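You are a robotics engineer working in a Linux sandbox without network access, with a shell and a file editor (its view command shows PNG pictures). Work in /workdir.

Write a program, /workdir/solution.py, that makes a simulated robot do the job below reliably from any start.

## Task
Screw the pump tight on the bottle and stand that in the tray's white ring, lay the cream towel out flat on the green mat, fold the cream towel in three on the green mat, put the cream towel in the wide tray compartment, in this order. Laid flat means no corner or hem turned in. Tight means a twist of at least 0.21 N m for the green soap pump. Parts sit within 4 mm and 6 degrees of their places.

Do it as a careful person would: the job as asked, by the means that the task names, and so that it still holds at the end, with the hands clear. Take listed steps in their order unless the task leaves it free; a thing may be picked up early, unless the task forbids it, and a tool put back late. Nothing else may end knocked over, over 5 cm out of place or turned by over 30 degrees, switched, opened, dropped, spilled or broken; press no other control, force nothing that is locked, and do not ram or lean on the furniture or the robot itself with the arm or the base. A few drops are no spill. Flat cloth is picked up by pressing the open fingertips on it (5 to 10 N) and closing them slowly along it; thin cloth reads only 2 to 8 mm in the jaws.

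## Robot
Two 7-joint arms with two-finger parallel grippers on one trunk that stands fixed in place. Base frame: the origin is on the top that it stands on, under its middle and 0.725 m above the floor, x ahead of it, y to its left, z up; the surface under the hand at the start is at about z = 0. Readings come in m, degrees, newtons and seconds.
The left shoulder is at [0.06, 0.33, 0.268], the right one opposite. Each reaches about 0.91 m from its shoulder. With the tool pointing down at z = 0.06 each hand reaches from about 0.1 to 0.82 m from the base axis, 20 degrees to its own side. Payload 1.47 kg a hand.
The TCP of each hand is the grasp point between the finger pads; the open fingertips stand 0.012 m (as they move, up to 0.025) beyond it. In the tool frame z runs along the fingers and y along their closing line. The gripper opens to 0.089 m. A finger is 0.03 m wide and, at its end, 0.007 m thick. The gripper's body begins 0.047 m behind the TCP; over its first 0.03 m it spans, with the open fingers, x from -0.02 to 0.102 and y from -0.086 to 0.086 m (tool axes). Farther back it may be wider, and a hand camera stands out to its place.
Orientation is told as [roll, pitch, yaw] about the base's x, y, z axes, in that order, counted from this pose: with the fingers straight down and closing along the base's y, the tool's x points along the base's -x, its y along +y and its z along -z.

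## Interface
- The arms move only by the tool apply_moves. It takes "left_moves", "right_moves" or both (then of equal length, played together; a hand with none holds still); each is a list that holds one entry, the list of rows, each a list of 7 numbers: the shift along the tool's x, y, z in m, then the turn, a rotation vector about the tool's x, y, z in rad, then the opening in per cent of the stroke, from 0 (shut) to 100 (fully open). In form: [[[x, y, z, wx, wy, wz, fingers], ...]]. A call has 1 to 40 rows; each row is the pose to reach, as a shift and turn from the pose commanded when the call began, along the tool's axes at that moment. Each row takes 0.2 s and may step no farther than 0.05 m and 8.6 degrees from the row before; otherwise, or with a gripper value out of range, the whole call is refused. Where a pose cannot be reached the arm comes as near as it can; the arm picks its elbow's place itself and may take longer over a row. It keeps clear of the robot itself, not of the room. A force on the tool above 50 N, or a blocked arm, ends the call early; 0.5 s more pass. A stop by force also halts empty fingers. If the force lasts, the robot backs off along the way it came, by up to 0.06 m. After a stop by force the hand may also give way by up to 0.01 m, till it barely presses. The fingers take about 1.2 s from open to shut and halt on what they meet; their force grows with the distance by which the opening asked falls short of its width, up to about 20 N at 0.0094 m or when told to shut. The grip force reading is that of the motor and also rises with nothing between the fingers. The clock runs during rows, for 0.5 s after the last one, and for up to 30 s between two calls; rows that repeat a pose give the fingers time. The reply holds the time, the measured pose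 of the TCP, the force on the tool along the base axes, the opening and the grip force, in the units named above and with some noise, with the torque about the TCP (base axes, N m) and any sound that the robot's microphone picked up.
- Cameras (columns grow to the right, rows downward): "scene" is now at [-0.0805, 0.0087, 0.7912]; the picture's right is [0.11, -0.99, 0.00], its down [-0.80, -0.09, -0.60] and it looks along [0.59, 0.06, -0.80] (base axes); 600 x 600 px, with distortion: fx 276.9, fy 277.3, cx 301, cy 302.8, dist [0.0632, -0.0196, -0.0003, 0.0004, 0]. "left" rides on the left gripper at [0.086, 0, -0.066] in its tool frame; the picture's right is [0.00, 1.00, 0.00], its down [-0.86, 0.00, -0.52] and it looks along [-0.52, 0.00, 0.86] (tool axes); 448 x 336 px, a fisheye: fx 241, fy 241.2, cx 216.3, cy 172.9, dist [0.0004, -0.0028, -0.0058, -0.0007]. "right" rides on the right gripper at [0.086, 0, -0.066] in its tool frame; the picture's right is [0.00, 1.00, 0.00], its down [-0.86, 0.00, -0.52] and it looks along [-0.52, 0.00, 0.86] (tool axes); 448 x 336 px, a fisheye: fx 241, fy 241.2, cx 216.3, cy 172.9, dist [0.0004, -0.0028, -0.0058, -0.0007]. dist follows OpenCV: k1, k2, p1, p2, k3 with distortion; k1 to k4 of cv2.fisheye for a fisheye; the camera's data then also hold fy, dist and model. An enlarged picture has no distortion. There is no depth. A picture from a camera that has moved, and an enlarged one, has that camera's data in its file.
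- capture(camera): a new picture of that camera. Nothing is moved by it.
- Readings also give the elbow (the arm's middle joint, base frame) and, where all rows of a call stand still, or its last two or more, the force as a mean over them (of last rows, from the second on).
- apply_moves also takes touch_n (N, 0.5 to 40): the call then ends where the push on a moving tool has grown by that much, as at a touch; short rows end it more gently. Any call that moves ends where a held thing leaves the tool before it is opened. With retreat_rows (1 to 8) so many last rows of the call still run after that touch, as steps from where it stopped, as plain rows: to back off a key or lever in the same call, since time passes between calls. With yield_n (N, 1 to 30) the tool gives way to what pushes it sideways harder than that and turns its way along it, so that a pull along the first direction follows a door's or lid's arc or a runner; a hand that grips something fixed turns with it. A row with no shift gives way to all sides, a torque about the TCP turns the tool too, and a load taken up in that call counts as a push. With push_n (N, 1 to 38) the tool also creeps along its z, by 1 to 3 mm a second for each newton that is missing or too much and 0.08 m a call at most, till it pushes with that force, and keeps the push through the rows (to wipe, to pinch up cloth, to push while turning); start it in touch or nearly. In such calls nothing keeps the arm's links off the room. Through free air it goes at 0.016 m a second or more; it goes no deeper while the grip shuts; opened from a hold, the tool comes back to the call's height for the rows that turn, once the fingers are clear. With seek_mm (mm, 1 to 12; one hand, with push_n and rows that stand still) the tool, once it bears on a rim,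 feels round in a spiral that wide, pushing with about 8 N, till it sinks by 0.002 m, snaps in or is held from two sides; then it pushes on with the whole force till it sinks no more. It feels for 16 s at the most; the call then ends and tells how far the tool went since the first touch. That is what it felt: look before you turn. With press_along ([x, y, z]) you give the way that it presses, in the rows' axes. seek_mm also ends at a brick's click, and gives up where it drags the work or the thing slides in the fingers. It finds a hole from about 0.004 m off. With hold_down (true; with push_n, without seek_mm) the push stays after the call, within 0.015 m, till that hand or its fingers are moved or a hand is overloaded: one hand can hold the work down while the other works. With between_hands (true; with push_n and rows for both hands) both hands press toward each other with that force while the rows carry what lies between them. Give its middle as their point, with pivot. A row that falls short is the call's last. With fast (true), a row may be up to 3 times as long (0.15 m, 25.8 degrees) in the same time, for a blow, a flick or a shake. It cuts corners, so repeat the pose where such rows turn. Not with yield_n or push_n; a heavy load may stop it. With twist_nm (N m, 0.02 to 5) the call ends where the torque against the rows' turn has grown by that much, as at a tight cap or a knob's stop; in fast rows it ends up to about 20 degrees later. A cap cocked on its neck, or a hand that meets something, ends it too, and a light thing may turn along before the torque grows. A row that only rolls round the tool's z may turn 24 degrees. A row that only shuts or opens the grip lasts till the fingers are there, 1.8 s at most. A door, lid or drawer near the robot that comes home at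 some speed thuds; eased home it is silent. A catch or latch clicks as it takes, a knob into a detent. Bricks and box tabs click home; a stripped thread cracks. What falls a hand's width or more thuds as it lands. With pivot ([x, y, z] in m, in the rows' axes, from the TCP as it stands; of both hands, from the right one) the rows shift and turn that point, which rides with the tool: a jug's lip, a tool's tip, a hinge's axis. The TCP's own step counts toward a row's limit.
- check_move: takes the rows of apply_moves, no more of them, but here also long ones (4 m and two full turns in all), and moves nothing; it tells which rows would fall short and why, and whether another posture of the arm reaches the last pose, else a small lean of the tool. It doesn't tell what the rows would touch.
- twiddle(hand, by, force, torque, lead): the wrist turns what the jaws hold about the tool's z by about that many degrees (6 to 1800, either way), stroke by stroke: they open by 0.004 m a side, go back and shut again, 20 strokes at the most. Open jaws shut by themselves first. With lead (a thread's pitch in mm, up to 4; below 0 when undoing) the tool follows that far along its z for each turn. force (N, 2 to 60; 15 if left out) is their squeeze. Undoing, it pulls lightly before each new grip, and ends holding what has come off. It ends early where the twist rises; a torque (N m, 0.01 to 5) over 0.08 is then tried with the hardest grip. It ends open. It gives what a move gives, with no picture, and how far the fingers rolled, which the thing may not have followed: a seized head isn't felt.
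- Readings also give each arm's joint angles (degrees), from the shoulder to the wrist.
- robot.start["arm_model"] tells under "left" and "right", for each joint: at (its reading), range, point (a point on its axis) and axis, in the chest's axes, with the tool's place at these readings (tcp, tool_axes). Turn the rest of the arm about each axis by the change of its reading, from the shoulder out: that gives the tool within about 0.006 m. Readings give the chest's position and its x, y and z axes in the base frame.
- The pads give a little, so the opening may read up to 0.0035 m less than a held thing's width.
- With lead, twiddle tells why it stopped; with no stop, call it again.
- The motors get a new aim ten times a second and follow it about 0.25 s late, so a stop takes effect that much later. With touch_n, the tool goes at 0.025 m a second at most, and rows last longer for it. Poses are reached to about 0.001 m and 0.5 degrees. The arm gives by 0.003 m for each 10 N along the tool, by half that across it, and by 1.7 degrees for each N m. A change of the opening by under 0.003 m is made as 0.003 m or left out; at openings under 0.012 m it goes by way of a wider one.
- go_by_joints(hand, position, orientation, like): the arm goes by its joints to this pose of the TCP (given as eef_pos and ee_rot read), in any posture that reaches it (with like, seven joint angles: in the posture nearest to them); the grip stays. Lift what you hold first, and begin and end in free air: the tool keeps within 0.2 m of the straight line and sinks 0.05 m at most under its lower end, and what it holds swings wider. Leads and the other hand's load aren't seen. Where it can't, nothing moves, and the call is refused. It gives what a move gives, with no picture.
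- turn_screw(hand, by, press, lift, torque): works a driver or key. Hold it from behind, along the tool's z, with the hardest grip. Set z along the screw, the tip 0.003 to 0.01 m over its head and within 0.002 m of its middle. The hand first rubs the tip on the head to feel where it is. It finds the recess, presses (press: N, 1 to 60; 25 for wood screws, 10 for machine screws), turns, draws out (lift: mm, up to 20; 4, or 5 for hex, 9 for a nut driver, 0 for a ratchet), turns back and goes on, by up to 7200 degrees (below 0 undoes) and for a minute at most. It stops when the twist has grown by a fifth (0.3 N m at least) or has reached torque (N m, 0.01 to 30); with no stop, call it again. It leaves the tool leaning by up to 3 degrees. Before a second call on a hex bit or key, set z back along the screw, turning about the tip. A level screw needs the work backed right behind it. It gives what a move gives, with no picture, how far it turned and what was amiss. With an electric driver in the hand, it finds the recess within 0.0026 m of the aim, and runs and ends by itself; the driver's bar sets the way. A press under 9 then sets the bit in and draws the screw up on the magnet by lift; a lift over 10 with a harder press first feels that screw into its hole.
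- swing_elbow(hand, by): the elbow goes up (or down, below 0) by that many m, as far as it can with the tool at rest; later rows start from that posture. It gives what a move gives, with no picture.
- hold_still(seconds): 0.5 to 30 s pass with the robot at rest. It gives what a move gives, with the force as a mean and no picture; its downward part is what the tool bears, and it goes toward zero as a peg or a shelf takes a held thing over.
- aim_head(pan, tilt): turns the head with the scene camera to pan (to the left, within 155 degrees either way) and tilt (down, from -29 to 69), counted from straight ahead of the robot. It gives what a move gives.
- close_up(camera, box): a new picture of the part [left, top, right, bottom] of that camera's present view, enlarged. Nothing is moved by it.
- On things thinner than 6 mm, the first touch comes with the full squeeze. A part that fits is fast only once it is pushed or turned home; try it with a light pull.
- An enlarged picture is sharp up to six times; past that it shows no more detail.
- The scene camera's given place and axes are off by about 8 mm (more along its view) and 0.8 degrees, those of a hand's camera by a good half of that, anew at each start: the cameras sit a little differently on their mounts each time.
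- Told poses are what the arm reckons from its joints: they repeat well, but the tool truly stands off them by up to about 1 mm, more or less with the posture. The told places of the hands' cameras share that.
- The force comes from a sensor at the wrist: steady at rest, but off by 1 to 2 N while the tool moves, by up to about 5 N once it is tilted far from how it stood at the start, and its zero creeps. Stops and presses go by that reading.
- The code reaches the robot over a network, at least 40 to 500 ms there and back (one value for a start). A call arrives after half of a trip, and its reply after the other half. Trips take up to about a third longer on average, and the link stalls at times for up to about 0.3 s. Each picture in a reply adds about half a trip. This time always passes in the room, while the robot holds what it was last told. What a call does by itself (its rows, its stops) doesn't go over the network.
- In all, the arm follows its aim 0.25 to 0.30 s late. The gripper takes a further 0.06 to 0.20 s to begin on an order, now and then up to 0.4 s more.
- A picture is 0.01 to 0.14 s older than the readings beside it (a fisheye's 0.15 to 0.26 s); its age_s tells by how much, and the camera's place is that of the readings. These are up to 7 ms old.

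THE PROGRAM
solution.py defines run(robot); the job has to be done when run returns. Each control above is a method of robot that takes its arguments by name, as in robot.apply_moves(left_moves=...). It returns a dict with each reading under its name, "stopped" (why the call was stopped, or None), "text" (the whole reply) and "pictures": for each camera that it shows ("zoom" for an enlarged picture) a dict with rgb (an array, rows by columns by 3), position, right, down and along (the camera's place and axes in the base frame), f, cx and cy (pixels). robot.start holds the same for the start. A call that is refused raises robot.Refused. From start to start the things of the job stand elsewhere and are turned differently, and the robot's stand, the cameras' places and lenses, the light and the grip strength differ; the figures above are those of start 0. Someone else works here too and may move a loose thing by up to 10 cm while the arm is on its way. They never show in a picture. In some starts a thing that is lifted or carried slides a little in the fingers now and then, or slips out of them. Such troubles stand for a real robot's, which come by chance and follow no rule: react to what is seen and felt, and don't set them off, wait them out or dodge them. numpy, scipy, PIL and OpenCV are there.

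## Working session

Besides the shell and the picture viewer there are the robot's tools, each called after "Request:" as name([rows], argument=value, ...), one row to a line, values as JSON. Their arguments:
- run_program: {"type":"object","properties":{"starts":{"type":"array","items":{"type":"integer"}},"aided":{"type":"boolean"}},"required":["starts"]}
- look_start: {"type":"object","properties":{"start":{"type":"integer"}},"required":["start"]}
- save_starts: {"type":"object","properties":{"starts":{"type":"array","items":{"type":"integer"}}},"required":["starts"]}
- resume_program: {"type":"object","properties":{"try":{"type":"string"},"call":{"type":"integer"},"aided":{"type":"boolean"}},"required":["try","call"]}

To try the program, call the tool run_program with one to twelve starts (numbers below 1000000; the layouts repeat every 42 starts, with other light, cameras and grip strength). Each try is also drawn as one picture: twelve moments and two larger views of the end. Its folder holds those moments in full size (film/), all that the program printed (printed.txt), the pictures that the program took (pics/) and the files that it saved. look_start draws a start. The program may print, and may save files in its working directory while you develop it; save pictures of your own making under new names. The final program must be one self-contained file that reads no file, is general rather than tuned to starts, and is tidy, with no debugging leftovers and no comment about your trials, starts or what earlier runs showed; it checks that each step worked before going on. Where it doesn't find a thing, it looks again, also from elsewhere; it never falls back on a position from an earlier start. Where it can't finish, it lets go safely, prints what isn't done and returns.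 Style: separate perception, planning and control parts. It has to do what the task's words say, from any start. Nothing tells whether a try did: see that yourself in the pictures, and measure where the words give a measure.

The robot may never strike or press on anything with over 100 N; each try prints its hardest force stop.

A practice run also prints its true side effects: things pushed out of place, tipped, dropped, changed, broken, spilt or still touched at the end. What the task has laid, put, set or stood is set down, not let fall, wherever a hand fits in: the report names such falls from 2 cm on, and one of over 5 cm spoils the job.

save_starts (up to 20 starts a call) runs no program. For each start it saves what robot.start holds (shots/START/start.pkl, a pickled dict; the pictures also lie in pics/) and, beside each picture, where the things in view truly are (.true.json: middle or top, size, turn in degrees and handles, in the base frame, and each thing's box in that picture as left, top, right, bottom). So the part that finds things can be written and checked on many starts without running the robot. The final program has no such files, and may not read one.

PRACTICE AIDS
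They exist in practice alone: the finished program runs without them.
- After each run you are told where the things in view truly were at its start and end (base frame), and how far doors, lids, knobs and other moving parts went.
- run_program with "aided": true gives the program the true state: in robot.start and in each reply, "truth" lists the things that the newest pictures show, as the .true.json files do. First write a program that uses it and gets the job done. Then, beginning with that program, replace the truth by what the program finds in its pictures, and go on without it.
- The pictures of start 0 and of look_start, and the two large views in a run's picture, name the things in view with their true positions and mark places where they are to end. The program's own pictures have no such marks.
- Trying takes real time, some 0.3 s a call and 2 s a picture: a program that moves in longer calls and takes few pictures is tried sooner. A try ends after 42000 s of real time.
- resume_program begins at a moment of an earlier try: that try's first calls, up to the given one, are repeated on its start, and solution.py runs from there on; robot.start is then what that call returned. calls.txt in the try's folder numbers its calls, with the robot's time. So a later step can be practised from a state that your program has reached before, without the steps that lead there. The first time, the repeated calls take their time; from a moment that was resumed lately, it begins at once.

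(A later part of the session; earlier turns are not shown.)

View /tmp/cl.png

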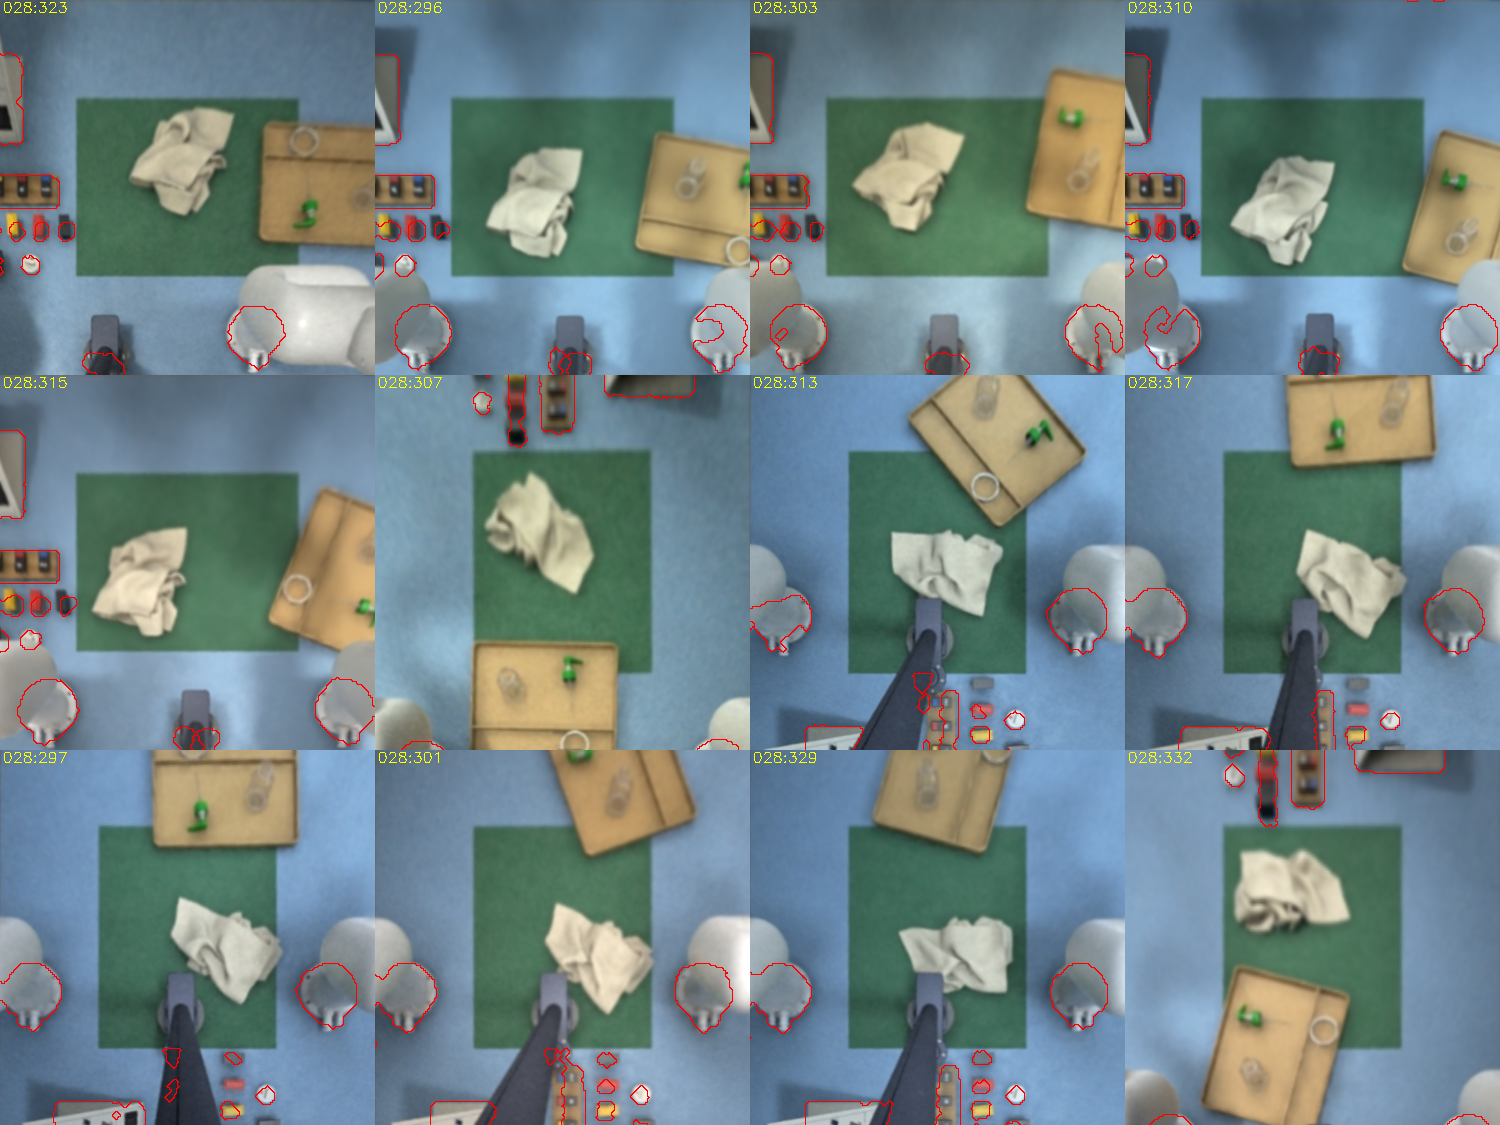

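```bash
cd /workdir; wc -l src/*.py; cat src/62_laundry.py
```

```text
    33 src/00_head.py
   107 src/10_geom.py
   107 src/20_pic.py
   109 src/21_scene.py
   179 src/22_pump_see.py
   237 src/24_towel_see.py
   122 src/30_arm.py
   181 src/35_plan.py
   165 src/36_pump_plan.py
   387 src/37_cloth_plan.py
   188 src/40_rig.py
   184 src/45_eyes.py
   424 src/50_pump.py
   215 src/60_towel.py
   115 src/62_laundry.py
    15 src/90_run.py
  2768 total
class Laundry:
    """Lays the towel out, folds it in three and stows it; each step begins with a look at what the last one left."""

    def __init__(self, cloth):
        self.cloth, self.room = cloth, cloth.room
        self.folds, self.lays, self.stalls, self.carries, self.best_share = 0, 0, 0, 0, 0.0
        self.open_end = self.tail = self.homes = self.tray = None
        self.tried = []         # the outward bearings of the hems that have been held since the towel last opened further
        self.stowed = False

    def run(self, watch):
        """`watch` is called before each step, to see that the earlier work still holds."""
        self.room.clutter = Clutter(self.room.mat, self.room.tray, self.cloth.eyes.overviews)
        for _ in range(32):
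            try:
                watch()
                self.cloth.rig.tolerance = 0.012
                self.prepare()
                self.step()
                if self.stowed:
                    return
            except Mishap as mishap:
                print("trying the towel again:", mishap)
                self.cloth.free_hands()
        raise Failure("the towel could not be laid flat, folded and stowed")

    def undone(self):
        return (["laying the towel flat"] * (self.folds == 0) + ["folding it in three"] * (self.folds < 2)
                + ["putting it in the tray"] * (not self.stowed))

    def prepare(self):
        """Makes room for the flat towel, once, and settles where it may lie, again whenever the tray has moved."""
        if self.tray is None:
            self.cloth.look(self.room.mat.centre, LAYER)
            self.cloth.eyes.follow_tray()
            self.tray = self.room.tray
            self.cloth.make_room()
        if self.homes is None or self.tray is not self.room.tray:
            self.homes, self.tray = self.cloth.homes(), self.room.tray

    def step(self):
        """Does what is next, until the folded towel is seen to lie in the compartment."""
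        room, carried = self.room, self.carries > 0
        seen = self.cloth.look((compartment(room.tray) if carried else room.mat).centre,
                               LAYER * (0.7 + 0.6 * self.folds) + TRAY_FLOOR * carried)
        box = self.folded_box(seen)
        if self.folds == 2:
            self.cloth.eyes.follow_tray()
            smooth = seen.share > 0.32 or self.carries > 2
            self.stowed = carried and smooth and compartment(room.tray).distance(seen.points).max() < 0.012
            self.carries += 1
            if not (self.stowed or self.cloth.stow(box)):
                raise Failure("the folded towel can't be carried to the tray")
            return
        self.carries = 0
        if self.folds == 1:
            folded = self.cloth.fold([box], box.size[0] / 2, 2 * LAYER)
        else:
            folded = self.lies_flat(seen) and self.cloth.fold([box, box.facing(box.yaw + 180)], FIRST_FLAP, LAYER)
        if folded:
            self.folds, self.open_end, self.cloth.chooser.doubt = self.folds + 1, folded.yaw + 180, 0.0
            self.stalls, self.best_share, self.tried = 0, 0.0, [folded.yaw]
        else:
            self.folds = 0
            self.spread(seen)

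    def folded_box(self, seen):
        """The rectangle that the towel fills; folds that don't show as they should no longer count."""
        box = seen.rectangle()
        filled = seen.share * TOWEL_SIZE.prod() / box.size.prod() > 0.88
        if self.folds == 2 and not (filled and np.all(np.abs(box.size - [0.265, 0.143]) < [0.025, 0.025])):
            self.folds, self.open_end = 1, self.open_end + 180
        if self.folds == 1:
            facing = box.facing(self.open_end)
            if filled and np.all(np.abs(facing.size - [0.279, 0.262]) < [0.025, 0.025]):
                return facing
            self.folds = 0
        return box

    def lies_flat(self, seen):
        box, sites = seen.rectangle(), Sites(self.room, 0.025)
        full = Box(box.centre, box.yaw, TOWEL_SIZE)
        return (seen.share > 0.95 and seen.shortfall(full) < min(0.012 + 0.001 * self.lays, 0.018)
                and sites.cost(full) < min(sites.cost(home) for _, home in self.homes) + 8 + 2 * self.lays)

    def spread(self, seen):
        """Does the one thing that is likeliest to bring the towel nearer to lying flat."""
        cloth, loose = self.cloth, Sites(self.room, 0.05)
        if seen.share > min(self.best_share + 0.03, 0.93):
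            self.stalls, self.tried = 0, self.tried[-1:]
        else:
            self.stalls += 1
        self.best_share = max(self.best_share, seen.share)
        hems = seen.hems() if self.stalls < (2 if seen.share < 0.8 else 4) and seen.share > 0.4 else []
        for hem in hems:
            hem.fault += 5 * sum(abs(wrap(bearing(hem.outward) - tried)) < 40 for tried in self.tried)
        elsewhere = [(cost + (5 if seen.share > DOUBLED_SHARE else 1), site) for cost, site in loose.best(TOWEL_SIZE)
                     if all(abs(wrap(site.yaw - home.yaw, 180)) > 10 for _, home in self.homes)]
        laid = cloth.lay_by_hem(loose, self.homes + elsewhere, sorted(hems, key=lambda hem: hem.fault)[:3])
        if laid:
            lay, hem, face = laid
            onward = bearing(lay.onward)
            self.tried = [onward + face * (tried - bearing(hem.outward)) for tried in self.tried] + [onward]
            self.lays += seen.share > 0.9
            return
        self.stalls, self.best_share, self.tried = 0, 0.0, []
        cloth.chooser.doubt += 0.5 * bool(hems)
        tail = self.tail and seen.share < 0.5 and not self.room.misses and seen.nearest(self.tail.point, 0.02)
        for corner in ([tail] if tail else []) + seen.best_corners(self.room.misses)[:4]:
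            self.tail = cloth.lay_by_diagonal(loose, corner)
            if self.tail:
                return
        raise Failure("the towel is out of reach")
```

```bash
cd /workdir; cat src/24_towel_see.py
```

```text
# ---------------------------------------------------------------- perception: the towel

DOUBLED_SHARE = 0.72
TOWEL_VIEW = 0.36


class Corner:
    """A point of the towel's outline; `inward` is the bearing that halves its angle."""

    def __init__(self, point, inward, angle=90.0, fault=0.0, index=0):
        self.point, self.inward, self.angle, self.fault, self.index = at_height(point, 0.0), inward, angle, fault, index
        self.clean = fault < 1.6


class Hem:
    """A side of the towel between two corners; the cloth lies to the left of the way from the first to the second."""

    def __init__(self, first, second, long):
        self.corners, self.long, self.fault = (first, second), long, 0.0
        self.along = unit(second.point - first.point)
        self.outward = np.cross(self.along, UP)
        self.length, self.depth = TOWEL_SIZE if long else TOWEL_SIZE[::-1]


def fit_line(points):
    """Middle, direction and roughness of the line through level points."""
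    middle = points.mean(0)
    _, spread, axes = np.linalg.svd(points[:, :2] - middle[:2], full_matrices=False)
    direction = at_height(axes[0], 0.0)
    return middle, direction * np.sign(direction @ (points[-1] - points[0])), spread[1] / np.sqrt(len(points))


class Outline:
    """The towel as seen from above: the share of its area that shows, its counter-clockwise outline and the corners on that.

    `hidden` and `likely` tell for points whether the camera can't see them and whether the towel is to be expected there."""

    STEP = 0.002

    def __init__(self, picture, centre, height, hidden, likely):
        self.view = view = TopView(picture, centre, TOWEL_VIEW, 0.0015, height)
        self.around, self.height = centre, height
        self.share, self.points, self.corners, self.mask = 0.0, np.zeros((0, 3)), [], np.zeros(view.kind.shape, bool)
        hues = picture.hues(cv2.GaussianBlur(view.colours, (0, 0), 1.0)) - HUES[TOWEL]
        bright = view.colours.max(-1) > 24
        cloth = bright & (hues[..., 0] > -0.19) & (hues[..., 0] < 0.12) & (np.abs(hues[..., 1] + 0.015) < 0.095)
        unseen = ~cloth & ~np.isin(view.kind, (MAT, TABLE, TRAY)) | hidden(view.points)
        self.unseen = ndimage.binary_opening(unseen, iterations=4)
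        labels, count = ndimage.label(ndimage.binary_opening(cloth & ~unseen, iterations=2))
        areas = np.bincount(labels[likely(view.points)], minlength=count + 1)[1:]
        if not areas.any():
            return
        cloth = labels == 1 + np.argmax(areas)
        hull = cv2.fillConvexPoly(np.zeros(cloth.shape, np.uint8), cv2.convexHull(np.argwhere(cloth)[:, ::-1].copy()), 1)
        self.mask = ndimage.binary_fill_holes(ndimage.binary_closing(cloth | (hull.astype(bool) & self.unseen), iterations=2))
        border = max(cv2.findContours(self.mask.astype(np.uint8), cv2.RETR_EXTERNAL, cv2.CHAIN_APPROX_NONE)[0], key=len)
        self.share = self.mask.sum() * view.cell ** 2 / TOWEL_SIZE.prod()
        if self.share > 0.01:
            self._trace(view.place(border[:, 0, ::-1]) * [1, 1, 0])
            self._find_corners()

    def _trace(self, points):
        points = ndimage.gaussian_filter1d(points, 1.0, axis=0, mode="wrap")
        if np.cross(points, np.roll(points, -1, 0))[:, 2].sum() < 0:
            points = points[::-1]
        run = np.r_[0, np.cumsum(np.linalg.norm(np.diff(points, axis=0), axis=1))]
        self.points = np.stack([np.interp(np.arange(0, run[-1], self.STEP), run, p) for p in points.T], 1)

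    def section(self, first, last):
        return self.points[np.arange(first, first + (last - first) % len(self.points) + 1) % len(self.points)]

    def _find_corners(self):
        ahead, behind = (np.roll(self.points, -k, 0) - self.points for k in (12, -12))
        self.angles = angles = np.degrees(np.arctan2(np.cross(ahead, behind)[:, 2], np.sum(ahead * behind, 1))) % 360
        doubtful = ndimage.binary_dilation(self.unseen, iterations=5).astype(np.float32)
        for i in np.flatnonzero((angles == ndimage.minimum_filter1d(angles, 17, mode="wrap")) & (angles < 140)):
            a, back, rough_a = fit_line(self.section(i - 20, i - 3)[::-1])
            b, on, rough_b = fit_line(self.section(i + 3, i + 20))
            angle = (bearing(back) - bearing(on)) % 360
            tip = self.points[i]
            meeting = a + back * np.cross(b - a, on)[2] / (np.cross(back, on)[2] + 1e-9)
            blunt = min(np.linalg.norm(meeting - tip), 0.02)
            fault = np.sqrt(((angle - 87) / 24) ** 2 + (rough_a ** 2 + rough_b ** 2) / 0.0016 ** 2 + (blunt / 0.007) ** 2)
            fault += 3 * self.view.at(doubtful, self.section(i - 6, i + 6)).max()
            point = meeting if blunt < 0.006 else tip
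            self.corners.append(Corner(point, bearing(on) + angle / 2, angle, fault, i))

    def best_corners(self, misses):
        """Corners in the order in which they are likely to be the towel's own: clean, standing out, and not missed before."""
        middle = at_height(self.view.points[self.mask].mean(0), 0.0)
        return sorted(self.corners,
                      key=lambda c: c.fault - 40 * np.linalg.norm(c.point - middle) + count_near(misses, c.point, 0.08))

    def nearest(self, point, within):
        near = [c for c in self.corners if np.linalg.norm(c.point - at_height(point, 0)) < within]
        return min(near, key=lambda c: np.linalg.norm(c.point - at_height(point, 0)) + 0.004 * c.fault, default=None)

    def hems(self):
        """Hems by which the towel may be laid out, the most promising first."""
        return sorted(self._upper_hems() + self._open_hems(), key=lambda hem: hem.fault)

    def _open_hems(self):
        """Whole hems that lie along the outline.

        On a doubled towel a hem counts if both corners are clean, or if it is a short one from a clean corner
        to one of its ends."""
        doubled, hems = self.share < DOUBLED_SHARE, []
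        extent = {c: np.linalg.norm(self.points - c.point, axis=1).max() for c in self.corners}
        for a, b in itertools.permutations(self.corners, 2):
            chord, line = b.point - a.point, self.section(a.index, b.index)
            length, dent = np.linalg.norm(chord), np.cross(unit(chord), line - a.point)[:, 2]
            hem = Hem(a, b, length > TOWEL_SIZE.mean())
            lack, (inner, outer) = hem.length - length, sorted((a, b), key=extent.get)
            if not (-0.015 < lack < 0.07 and np.abs(dent).max() < 0.13 * length and len(line) * self.STEP < 1.15 * length):
                continue
            hem.fault = 80 * dent.max() - 40 * dent.min() + 90 * max(lack - 0.01, 0)
            if doubled and not hem.long and inner.clean and extent[outer] > max(0.4, max(extent.values()) - 0.025):
                hem.fault += 3 * inner.fault + 4
                hems.append(hem)
            elif (lack < (0.02 if hem.long else 0.012) and a.clean and b.clean) if doubled else a.clean or b.clean:
                hem.fault += min(a.fault, 2.5) + min(b.fault, 2.5) + 3 * (doubled and not hem.long)
                hems.append(hem)
        return hems

    def _upper_hems(self):
        """Long hems that run from a clean corner, over the lower layer of a doubled towel, to one of its ends."""
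        hems = []
        for corner, side in itertools.product(self.corners if self.share < DOUBLED_SHARE else [], (1, -1)):
            way = heading(corner.inward - side * corner.angle / 2)
            end = self.far_end(corner.point, way)
            length = np.linalg.norm(end.point - corner.point)
            if not (corner.clean and corner.angle > 70 and 0.3 < length < 0.435
                    and (end.point - corner.point) @ way > 0.9 * length):
                continue
            long, short = ((corner.index + sense * np.arange(150)) % len(self.points) for sense in (side, -side))
            notches = [k for k in range(10, 140) if self.angles[long[k]] >= max(200, self.angles[long[k - 8:k + 9]].max())]
            open_part = self.points[long[:min(notches, default=140)]]
            bent = max(fit_line(part)[2] / len(part) for part in (open_part, self.points[short[:35]])) / 7e-5
            if ((len(open_part) > 20 and bent < 1 and self._runs_on(open_part) > 0.027) if notches
                    else (bent < 0.6 and length > 0.36)):
                hem = Hem(*(corner, end)[::side], True)
                hem.fault = 2 * corner.fault + 2 * (not 30 < len(open_part) < 140) + 50 * max(0.4 - length, 0)
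                hems.append(hem)
        return hems

    def _runs_on(self, edge):
        """How plainly a part of the outline goes on as a dark line over the cloth that it meets."""
        view, best = self.view, 0.0
        light = ndimage.gaussian_filter(np.log(view.colours.mean(-1) + 3), 1.0)
        for bend, offset in itertools.product(range(-24, 25, 3), np.arange(-0.006, 0.007, 0.0015)):
            along, across = (heading(bearing(edge[-3] - edge[-20]) + bend + turned) for turned in (0, 90))
            line = edge[-1] + across * offset + along * np.linspace(0.014, 0.062, 25)[:, None]
            dip = np.minimum(view.at(light, line + across * 0.005), view.at(light, line - across * 0.005)) - view.at(light, line)
            best = max(best, np.clip(dip, -0.02, 0.05).mean())
        return best

    def far_end(self, start, way):
        """The end of the towel that lies farthest from a point, roughly in a given direction."""
        offsets = self.points - start
        index = int(np.argmax(np.linalg.norm(offsets, axis=1) + offsets @ unit(way)))
        tip = self.points[index]
        body = self.view.points[self.mask] * [1, 1, 0]
        inward = bearing(body[np.linalg.norm(body - tip, axis=1) < 0.06].mean(0) - tip)
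        corner = self.nearest(tip, 0.012)
        return corner if corner and corner.clean else Corner(tip, inward, 60.0, 3.0, index)

    def rectangle(self):
        """The rectangle that fits the outline, its length first and pointing to the left."""
        (x, y), size, yaw = cv2.minAreaRect(self.points[:, :2].astype(np.float32) * 1000)
        box = Box([x / 1000, y / 1000], yaw, np.array(size) / 1000)
        for _ in range(3):
            local = box.local(self.points)
            excess = np.abs(local) - box.size / 2
            axis, rows = excess.argmax(1), np.arange(len(local))
            sign = np.sign(local[rows, axis])
            slopes = np.zeros((len(local), 5))
            slopes[rows, axis], slopes[rows, 2 + axis] = sign, 0.5
            slopes[:, 4] = -sign * np.where(axis == 0, local[:, 1], -local[:, 0])
            step = optimize.least_squares(lambda s: slopes @ s - excess.max(1), np.zeros(5), loss="soft_l1", f_scale=0.003).x
            box = Box(box.world(*step[:2]), box.yaw + np.degrees(step[4]), box.size + step[2:4])
        yaw = box.yaw + (90 if box.size[1] > box.size[0] else 0)
        return Box(box.centre, 90 + wrap(yaw - 90, 180), np.sort(box.size)[::-1])

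    def tips(self, box):
        """The points of the outline that stand out farthest towards a box's corners, in the order of these."""
        tips = []
        for corner in box.corners():
            way = unit(np.sign(box.local(corner)) @ [box.along, box.across])
            index = int(np.argmax(self.points @ way))
            found = self.nearest(self.points[index], 0.008)
            tips.append(Corner(found.point if found else self.points[index], bearing(-way), index=index))
        return tips

    def shortfall(self, box):
        """How far the worst place of a box's outline is from the towel's."""
        rim = np.linspace(box.corners(), np.roll(box.corners(), 1, 0), 12).reshape(-1, 1, 3)
        return np.linalg.norm(rim - self.points, axis=-1).min(1).max()

    def has_moved(self, later):
        """Whether a later view from the same camera shows bare mat where the towel lay."""
        bared = self.mask & ~self.unseen & (later.view.kind == MAT) & ~later.unseen
        return ndimage.binary_erosion(bared, iterations=3).sum() * self.view.cell ** 2 > 3e-4


class Clutter:
    """How far each place on the table is from the things that stand around the mat."""

    def __init__(self, mat, tray, pictures):
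        self.centre, self.free = mat.centre, False
        for picture in pictures:
            self.add(picture)
        self.free |= (mat.distance(self.view.points) < 0.003) | (tray.distance(self.view.points) < 0.03)
        self._measure()

    def add(self, picture):
        """Takes in where a picture shows bare mat or table; small dark patches are things, whatever their hue."""
        self.view = TopView(picture, self.centre, 0.6, 0.005)
        light = self.view.colours.mean(-1)
        bare = np.isin(self.view.kind, (MAT, TABLE)) & (light > 0.7 * ndimage.grey_closing(light, 11))
        self.free = self.free | ndimage.binary_opening(bare, iterations=2)

    def update(self, outline):
        """Takes in a new picture; where the towel lies there is no clutter."""
        self.add(outline.view.picture)
        covered = ndimage.binary_dilation(outline.mask, iterations=5).astype(np.float32)
        self.free |= outline.view.at(covered, self.view.points) > 0.5
        self._measure()

    def _measure(self):
        labels, _ = ndimage.label(~self.free)
        free = ~ndimage.binary_dilation(~self.free & (np.bincount(labels.ravel())[labels] > 4))
        self.field = (ndimage.distance_transform_edt(free) - ndimage.distance_transform_edt(~free)) * self.view.cell

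    def distance(self, points):
        return self.view.at(self.field, points)
```

```bash
cd /workdir; cat src/37_cloth_plan.py
```

```text
# ---------------------------------------------------------------- planning: the towel

PINCH_HEIGHT = 0.02
FINGER_REACH = 0.025            # of the shut fingers beyond the TCP
HOVER_HEIGHT = 0.12
LAY_HEIGHT = 0.009              # of the fingertips when they let go
HANG_HEIGHT = 0.495
HEM_INSET = 0.014               # from a hem to the middle of the fingers that pinch it
SIDE_INSET = 0.02               # and from the hem's end
HEM_OPENING = 0.036
HEM_BITE = HEM_INSET + HEM_OPENING / 2          # the depth of the cloth that such a pinch gathers
PACKET_INSET = 0.012            # from the end of the folded towel to the middle of the fingers
PACKET_OPENING = 0.07
DIAGONAL_SPAN = 0.41
LAYER = 0.006
DOUBLED_SIZE = np.array([0.48, 0.22])
FIRST_FLAP = TOWEL_SIZE[0] / 3 - 0.01         # the rest of a third goes into the crease
TRAY_SLIDE = 0.035              # how far the tray may be moved out of the way
TRAY_TURN = 22.0
FEET = [(0.0, 0.0, 0.052), (0.06, 0.33, 0.075), (0.06, -0.33, 0.075)]         # of the pole and the arms: x, y, radius


def compartment(tray):
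    return Box(tray.world(*COMPARTMENT_IN_TRAY), tray.yaw + 90, COMPARTMENT_SIZE[::-1])


def gap_to_circles(points, circles):
    return np.min([np.linalg.norm(points[..., :2] - (x, y), axis=-1) - radius for x, y, radius in circles], axis=0)


class Sites:
    """Rates places for the towel: on the mat, give or take `overhang`, and clear of all that stands about."""

    def __init__(self, room, overhang, tray=None):
        self.mat, self.view = room.mat, room.clutter.view
        points, tray = self.view.points, tray or room.tray
        bottle = [(*tray.world(*RING_IN_TRAY)[:2], 0.045)]
        wishes = [(tray.distance(points), 0.025, 0.015), (room.clutter.field, 0.03, 0.012), (points[..., 0], 0.06, 0.02),
                  (gap_to_circles(points, FEET), 0.03, 0.02), (gap_to_circles(points, bottle), 0.06, 0.025)]
        self.crowding = sum((np.maximum(wish - gap, 0) / scale) ** 2 + np.maximum(-gap, 0) / 0.003
                            for gap, wish, scale in wishes)
        self.field = self.crowding + (np.maximum(room.mat.distance(points) + 0.012, 0) / overhang) ** 2

    def _costs(self, centres, yaw, size):
        shape = Box([0, 0], yaw, size)
        values = self.view.at(self.field, centres[:, None] + np.vstack([shape.grid(45, 2), shape.grid(2, 27), shape.grid(7, 5)]))
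        return values.max(1) + 2 * values.mean(1) + np.sum((centres[:, :2] - [0.4, 0.0]) ** 2, axis=1) / 0.25 ** 2

    def cost(self, box):
        return float(self._costs(box.centre[None], box.yaw, box.size)[0])

    def crowded(self, middle, yaw, length):
        """How hemmed in a line is."""
        return float(self.view.at(self.crowding, Box(middle, yaw, [length, 0]).grid(15, 1)).max())

    def best(self, size):
        """The better sites for a rectangle as (cost, box), the best first; they differ in their bearings."""
        found = []
        for quarter, slant in itertools.product((0, 90), (0, -6, 6, -15, 15, -30, 30, 45)):
            yaw, centre = 90 + wrap(self.mat.yaw + quarter + slant - 90, 180), self.mat.centre
            for reach in (0.4, 0.05):
                centres = Box(centre, self.mat.yaw, [reach, reach]).grid(17, 17)
                costs = self._costs(centres, yaw, size)
                centre = centres[costs.argmin()]
            found.append((costs.min() + abs(slant) / 60, Box(centre, yaw, size)))
        found.sort(key=lambda site: site[0])
        return [site for i, site in enumerate(found) if site[0] < found[0][0] + 6
                and all(abs(wrap(site[1].yaw - better.yaw, 180)) > 10 for _, better in found[:i])]


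class Pinch:
    """A way of pinching the cloth at a point.

    `outlet` is the bearing in which the cloth leaves the fingers; they close across it, turned by `twist`."""

    def __init__(self, point, outlet, twist, opening, cost=0.0, lean=0.0, scoop=0.0):
        self.point, self.outlet, self.twist, self.opening, self.cost, self.lean = point, outlet, twist, opening, cost, lean
        self.axes = turn(heading(outlet - 90), scoop) @ tool(outlet + twist, lean)

    def pose(self, height):
        tip = self.point + UP * (height - PINCH_HEIGHT + 0.015 * abs(np.sin(np.radians(self.lean))))
        return tip - self.axes[:, 2] * PINCH_HEIGHT, self.axes

    def held(self, tips, outlet, lean=(0.0, 0.0), level=False):
        """The pose that has the fingertips at a place and the outlet turned to a bearing; `level` keeps the pinch's own lean."""
        axes = tool(outlet + self.twist, *lean) @ TOOL_DOWN @ tool(0, self.lean * level)
        return tips - axes[:, 2] * FINGER_REACH, axes


class Way:
    """A script that begins over a pinch and goes on from it."""

    def __init__(self, pinch, poses, cost=0.0):
        self.pinch, self.cost = pinch, pinch.cost + cost
        self.poses = [pinch.pose(HOVER_HEIGHT), pinch.pose(PINCH_HEIGHT)] + poses


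def fingers_clear(room, point, yaw, opening):
    """Whether the open fingertips can land at a point without meeting the tray's walls, the robot or anything else."""
    spots = Box(point, yaw, [0.034, opening + 0.03]).grid(3, 7)
    walls = room.tray.distance(spots)
    inside = compartment(room.tray).distance(spots).max() < 0
    return ((inside or walls.min() > 0.004) and gap_to_circles(spots, FEET).min() > 0.005
            and room.clutter.distance(spots).min() > 0)


def pinches_among(room, places, outlet, opening, scoop=0.0, count=2):
    """Pinches at the cheapest of the places (cost, point, twist) that are clear, with the hand turned and leant variously."""
    places = sorted(((cost + 2 * count_near(room.misses, point, 0.008), point, twist) for cost, point, twist in places),
                    key=lambda place: place[0])
    clear = [place for place in places if fingers_clear(room, place[1], outlet + place[2], opening)]
    return [Pinch(room.floor(point), outlet, twist + flip, opening, cost + abs(lean) / 20, lean, scoop)
            for cost, point, twist in clear[:count] for flip in (0, 180) for lean in (0, 25, -25)]


def corner_pinches(room, corner):
    """Wide pinches that gather a corner from both sides."""
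    places = [(60 * more + abs(twist) / 30, corner.point + heading(corner.inward) * (0.025 + more), twist)
              for more in (0.0, 0.01, 0.025, 0.045, 0.075) for twist in (0, -20, 20, -45, 45, 90)]
    return pinches_among(room, places, corner.inward, 0.071)


def hem_pinches(room, hem, corner, freely=False):
    """Pinches that raise a ridge along a hem, near one of its ends; `freely` admits skew ones and those farther in."""
    along = hem.along if corner is hem.corners[0] else -hem.along
    places = [(40 * more + (240 if freely else 120) * deeper + abs(skew) / 20,
               corner.point + along * (SIDE_INSET + more) - hem.outward * (HEM_INSET + deeper), 90 + skew)
              for more in (0.0, 0.02, 0.04) for deeper in (0.0, 0.01, 0.025) for skew in ((0, -20, 20) if freely else (0,))]
    return pinches_among(room, places, bearing(-hem.outward), HEM_OPENING, count=10 if freely else 2)


def from_foot(hand, point):
    return point - [0.06, 0.33 * SIDE[hand], 0.07]


def strain(hand, point):
    """How hard a point is on an arm: too near its foot, too far away, or across the pole."""
    distance = np.linalg.norm(from_foot(hand, point))
    return (max(0.22 - distance, 0) / 0.03 + max(distance - 0.68, 0) / 0.05
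            + (point[1] * SIDE[hand] < 0.05) * max(0.2 - point[0], 0) / 0.04)


def leaning(hand, point, angle):
    """A lean (angle, bearing) that eases a point: outwards for reach, inwards near the arm's own foot."""
    offset, angle = from_foot(hand, point), min(angle, 25) if point[2] < 0.08 else angle
    if np.linalg.norm(offset[:2]) < 0.32 and np.linalg.norm(offset) < 0.45:
        return 0.9 * angle, bearing(-offset - [0.15, 0, 0])
    return (angle, bearing(offset)) if np.linalg.norm(offset) > 0.55 else (0, 0)


class Lay:
    """Holding the towel up by two points and drawing it down on a site.

    The site's first side points from the right hand to the left one; the hands go across it, `sense` times to its right.
    `span` is the distance between the fingertips, and `bite` the depth of the cloth that is gathered in them."""

    def __init__(self, points, over, site, sense, spans, bite):
        self.points, self.site, self.span, self.onward = points, site, spans[1], -site.across * sense
        self.first_yaw = 90 + wrap(bearing(points["left"] - points["right"]) - 90)
        self.swivel = 90 + wrap(site.yaw - 90) - self.first_yaw
        depth, onward = site.size[1], self.onward
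        hang, end = depth - bite, site.centre + onward * (depth / 2 - bite + 0.003)
        self.start = site.centre - onward * (depth / 2 + 0.033)
        self.frames = [(over + (self.start - over) * t + UP * (hang + 0.075 - 0.03 * t), self.swivel * t, spans[0])
                       for t in np.linspace(0, 1, 2 + int(abs(self.swivel) // 45))]
        self.frames += [(middle, self.swivel, self.span) for middle in (
            self.start + onward * 0.07 + UP * (hang - 0.03), end + onward * 0.004 + UP * 0.035, end + UP * LAY_HEIGHT)]

    def track(self, hand):
        """The hand's places, with the angle that the towel has turned by then."""
        return [(middle + heading(self.first_yaw + swivel) * span / 2 * SIDE[hand], swivel)
                for middle, swivel, span in self.frames]

    def cost(self, sites):
        """How awkward it is likely to be; infinite where the hands would cross."""
        slants = np.abs([self.first_yaw - 90, self.first_yaw + self.swivel - 90])
        if slants.max() > 112:
            return np.inf
        strains = [strain(hand, point) for hand in HANDS
                   for point in (self.points[hand], self.track(hand)[-4][0], self.track(hand)[-1][0])]
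        return (0.5 * np.sum((slants / 90) ** 2) + abs(self.swivel) / 150 + 0.6 * sum(strains)
                + 0.1 * sites.crowded(self.start, self.site.yaw, self.span))

    def ways(self, hand, pinches, slacks=(0,)):
        track = self.track(hand)
        return [Way(pinch, [pinch.pose(0.07)]
                    + [pinch.held(p, pinch.outlet + swivel + slack, leaning(hand, p, lean)) for p, swivel in track],
                    abs(slack) / 40 + lean / 125) for pinch in pinches for slack in slacks for lean in (0, 25, 50)]


class Trail:
    """Lifting the towel by one point and drawing it down again, so that its lowest corner lies out on the site."""

    def __init__(self, site, hand):
        self.site, self.hand, self.aside = site, hand, site.along * SIDE[hand]
        self.start, self.outlet = site.centre - self.aside * 0.07, bearing(-self.aside)
        self.points = [self.start + self.aside * run + UP * height
                       for run, height in ((0.0, HANG_HEIGHT), (0.08, 0.415), (0.29, 0.195), (0.29, 0.035))]

    def ways(self, pinches):
        return [Way(pinch, [pinch.pose(0.2)]
                    + [pinch.held(p, self.outlet + slack, leaning(self.hand, p, lean)) for p in self.points],
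                    abs(slack) / 120 + lean / 250)
                for pinch in pinches for slack in (0, -60, 60, -120, 120) for lean in (0, 25, 50)]

    def is_whole(self, tail):
        """Whether the tail came down as early as it does when the towel hangs from a corner."""
        return (tail - self.start) @ self.aside < 0.11

    def lays(self, tail):
        """Laying the towel down doubled, with its tail in the other hand."""
        return [Lay({self.hand: self.points[2], OTHER[self.hand]: tail}, self.site.centre, self.site, sense,
                    (0.34, DIAGONAL_SPAN), 0.02) for sense in (1, -1)]


def trails(room, sites, corner):
    """Choices (cost, trail, hand, ways) for trailing the towel from a corner; the hand must not hide the tail from the head."""
    pinches = corner_pinches(room, corner)
    for (cost, site), half_turn, hand in itertools.product(sites.best(DOUBLED_SIZE), (0, 180), HANDS):
        trail = Trail(site.facing(site.yaw + half_turn), hand)
        cost += (min(lay.cost(sites) for lay in trail.lays(trail.start)) + strain(hand, corner.point)
                 + 8 * max(-trail.aside[0] - 0.2, 0))
        yield cost, trail, hand, lambda trail=trail: trail.ways(pinches)


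def hem_lays(room, sites, places, hem):
    """Choices (cost, (lay, hem, face), ways of a hand) for laying the towel out on one of the places (cost, box) by a hem.

    The face that is up stays up (1) or, if need be, comes to lie below (-1)."""
    square = {corner: corner.clean and corner.angle > 70 for corner in hem.corners}
    pinches = {c: hem_pinches(room, hem, c) if square[c] else corner_pinches(room, c) for c in hem.corners}
    if not all(pinches.values()):
        return
    held = [pinches[corner][0].point for corner in hem.corners]
    over = at_height(np.mean(held, 0) - hem.outward * 0.35 * hem.depth, 0.0)
    span = min(hem.length - 2 * SIDE_INSET, np.linalg.norm(held[0] - held[1]))
    for (cost, site), half_turn, sense, face in itertools.product(places, (0, 180), (1, -1), (1, -1)):
        corners = dict(zip(HANDS, hem.corners[::-sense * face]))
        lay = Lay({hand: corners[hand].point for hand in HANDS}, over, site.facing(site.yaw + half_turn + 90 * (not hem.long)),
                  sense, (span - 0.005, span + 0.005), HEM_BITE)
        yield (hem.fault + cost + lay.cost(sites) + (face < 0) * (3 if all(square.values()) else 5), (lay, hem, face),
               lambda hand, lay=lay, at=corners: lay.ways(hand, pinches[at[hand]], (0,) if square[at[hand]] else (0, -30, 30)))


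def diagonal_lays(room, sites, trail, held, pose, tail):
    """Choices for laying the trailed towel down doubled, with its tail in the second hand."""
    hand, other = trail.hand, OTHER[trail.hand]
    pinches = {hand: [Pinch(at_height(pose[0], 0.0), trail.outlet, held.twist, held.opening)],
               other: corner_pinches(room, tail)}

    def ways(lay, h):
        found = lay.ways(h, pinches[h], (0, -30, 30, -70, 70))
        for way in found if h == hand else []:
            way.poses[:3] = [pose] * 3
        return found
    return [(lay.cost(sites), lay, lambda h, lay=lay: ways(lay, h)) for lay in trail.lays(tail.point)]


def fold_ways(pinches, crease, out, tip_over, below):
    """Turning the flap that lies towards `out` over a crease, onto cloth that is `below` thick."""
    ways = []
    for pinch in pinches:
        reach, poses = 2 * (pinch.point - crease) @ out - 0.012 - pinch.opening / 2, []
        for angle in (25, 60, 90, 120, 155, 180):
            share, rise = (1 - np.cos(np.radians(angle))) / 2, np.sin(np.radians(angle)) * 0.36 * reach
            axes = turn(np.cross(out, UP), tip_over * angle / 180) @ pinch.axes
            tips = pinch.point - out * reach * share + UP * (rise + 0.004 + angle / 180 * (below + 0.004 + tip_over / 7000))
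            poses.append((tips - axes[:, 2] * FINGER_REACH, axes))
        away = poses[-1][0] - axes[:, 2] * 0.04
        ways.append(Way(pinch, poses + [(away, axes), (away + UP * 0.06, axes)]))
    return ways


def folds(room, box, tips, flap, below):
    """Choices for turning a flap over with both hands, from the end that the box faces; `tips` are the cloth's corners."""
    crease = box.world(box.size[0] / 2 - flap, 0)
    hem = Hem(tips[3], tips[0], False)

    def ways_of(corners, tip_over, freely):
        return lambda hand: fold_ways(hem_pinches(room, hem, corners[hand], freely), crease, box.along, tip_over, below)
    return [(cost - hem.along[1] * sense, box, ways_of(dict(zip(HANDS, hem.corners[::-sense])), tip_over, freely))
            for sense in (1, -1) if hem.along[1] * sense > -0.4
            for cost, tip_over, freely in ((0.0, 45, False), (1.5, 0, False), (2.5, 0, True))]


def stow_ways(room, packet):
    """Taking the folded towel by one end, carrying it to the tray and drawing it down into the compartment."""
    place, ways = compartment(room.tray), []
    for end, sense in itertools.product((1, -1), (1, -1)):
        places = [(40 * abs(aside) + 100 * deeper, packet.world(end * (packet.size[0] / 2 - PACKET_INSET - deeper), aside), 90)
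                  for aside in (0.0, -0.02, 0.02) for deeper in (0.0, 0.015, 0.03, 0.05)]
        for pinch in pinches_among(room, places, bearing(-end * packet.along), PACKET_OPENING, scoop=8.0):
            ahead, aside = packet.local(pinch.point) * end
            onward, drop = place.along * sense, packet.size[0] / 2 + ahead
            last = (place.centre + onward * (ahead - 0.019) + place.across * sense * aside
                    + UP * (TRAY_FLOOR + LAY_HEIGHT + LAYER))
            first = at_height(last - onward * (drop + 0.005), TRAY_FLOOR + drop + 0.01)
            passing = [gap_to_circles(np.linspace(packet.centre, first, 12), thing[:, [0, 1, 3]]).min()
                       for thing in room.things.values()]
            height = drop + (0.155 if min(passing, default=1.0) < 0.11 else 0.065)
            points = [at_height(first + onward * 0.01, height), first, first + onward * 0.06 - UP * 0.05,
                      last - onward * 0.035 + UP * 0.018, last, last + UP * 0.1]
            lifted, outlet = [pinch.pose(0.05), (at_height(packet.centre, height + FINGER_REACH), pinch.axes)], bearing(-onward)
            for tilt, level in itertools.product((0, 25, -25, 45), (True, False) if pinch.lean else (True,)):
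                ways.append(Way(pinch, lifted + [pinch.held(p, outlet, (tilt, outlet), level) for p in points],
                                abs(tilt - 10) / 50 + abs(wrap(outlet - pinch.outlet)) / 150 + 4 * (not level)))
    return ways


def roomier_tray(room):
    """A place close by for the tray that leaves the flat towel much more of the mat, or None."""
    def cost(tray):
        return Sites(room, 0.025, tray).best(TOWEL_SIZE + [0.02, 0.06])[0][0]
    least, best, away = cost(room.tray) - 3.5, None, bearing(room.tray.centre - room.mat.centre)
    for share, aside in itertools.product((0, 0.5, -0.5, 1, -1), (0, 30, -30, 60, -60)) if least > 3 else ():
        tray = Box(room.tray.centre + heading(away + aside) * TRAY_SLIDE, room.tray.yaw + share * TRAY_TURN, TRAY_SIZE)
        if room.clutter.distance(tray.grid(15, 15)).min() > 0:
            least, best = min((least, best), (cost(tray) + abs(share), tray), key=lambda option: option[0])
    return best


def tray_slides(room, goal, towel):
    """Ways of taking the tray by a wall and sliding it to a goal; the best ones need no twist from the fingers."""
    tray, ways = room.tray, []
    shift, spin = goal.centre - tray.centre, goal.yaw - tray.yaw
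    torque = 0.16 ** 2 * np.radians(spin)           # of the friction under the tray, if its force equals the shift
    for (middle, normal, length), aside, twist, lean in itertools.product(sides(tray), np.linspace(-1, 1, 9),
                                                                          (90, 270), (0, 25, -25)):
        wall = Box(middle - normal * TRAY_WALL / 2 + np.cross(UP, normal) * aside * (length / 2 - 0.038),
                   bearing(normal), [0.06, 0.05])
        if abs(tray.local(wall.centre)[0] - DIVIDER_IN_TRAY) > 0.028 and wall.distance(towel.points).min() > 0.02:
            twisting = (abs(torque - np.cross(wall.centre - tray.centre, shift)[2])
                        / np.hypot(np.linalg.norm(shift), torque / 0.16))
            pinch = Pinch(at_height(wall.centre, TRAY_FLOOR + 0.009), wall.yaw, twist, 0.03,
                          twisting / 0.03 + abs(lean) / 12, lean)
            grip, axes = pinch.pose(PINCH_HEIGHT)
            end, axes = goal.world(*tray.local(grip), grip[2]), turn(UP, spin) @ axes
            ways.append(Way(pinch, [(end, axes), (end + UP * 0.08, axes)]))
    return ways


class Chooser:
    """Rehearses the more promising of some choices and takes the best; after setbacks it varies its choice."""

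    def __init__(self, planner):
        self.planner, self.doubt, self.chance = planner, 0.0, np.random.default_rng(0)

    def _best(self, choices, rehearse, most=10):
        found = []
        costed = [(choice[0] + self.doubt * self.chance.normal(), choice[1:]) for choice in choices if np.isfinite(choice[0])]
        for cost, choice in sorted(costed, key=lambda pair: pair[0])[:most]:
            if len(found) == 3 or any(merit - paid > 11.0 - cost for merit, paid, _ in found):
                break
            merit, result = rehearse(*choice)
            found += [(merit, cost, result)] if result else []
        return max(found, key=lambda option: option[0] - option[1])[2] if found else None

    def _costs(self, ways):
        return np.array([way.cost for way in ways]) + 0.3 * self.doubt * self.chance.normal(size=len(ways))

    def one(self, choices, now):
        """For choices (cost, subject, hand, ways): the best subject, hand, plans and ways; or None."""
        def rehearse(subject, hand, make_ways):
            ways = make_ways()
            plans = ways and self.planner.one(hand, [way.poses for way in ways], now, self._costs(ways))
            plan = plans and self.planner.reachable(hand, plans, now)
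            return (plan.merit + 5.5, (subject, hand, plans, ways)) if plan else (0.0, None)
        return self._best(choices, rehearse)

    def two(self, choices, now, from_here=()):
        """For choices (cost, subject, ways of a hand): the best subject, plans and pinches, in the order of moving; or None."""
        def rehearse(subject, ways_of):
            ways = {hand: ways_of(hand) for hand in HANDS}
            plans = all(ways.values()) and self.planner.both({h: [way.poses for way in ways[h]] for h in HANDS}, now,
                                                             {h: self._costs(ways[h]) for h in HANDS}, from_here)
            for order in (HANDS, HANDS[::-1]) if plans else ():
                places, moving = dict(now), [hand for hand in order if hand not in from_here]
                for hand in moving:
                    if not self.planner.route(hand, plans[hand].joints[0], places):
                        break
                    places[hand] = plans[hand].joints[0]
                else:
                    return plans["left"].merit, (subject, plans, {h: ways[h][plans[h].index].pinch for h in moving})
            return 0.0, None
        return self._best(choices, rehearse)
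```

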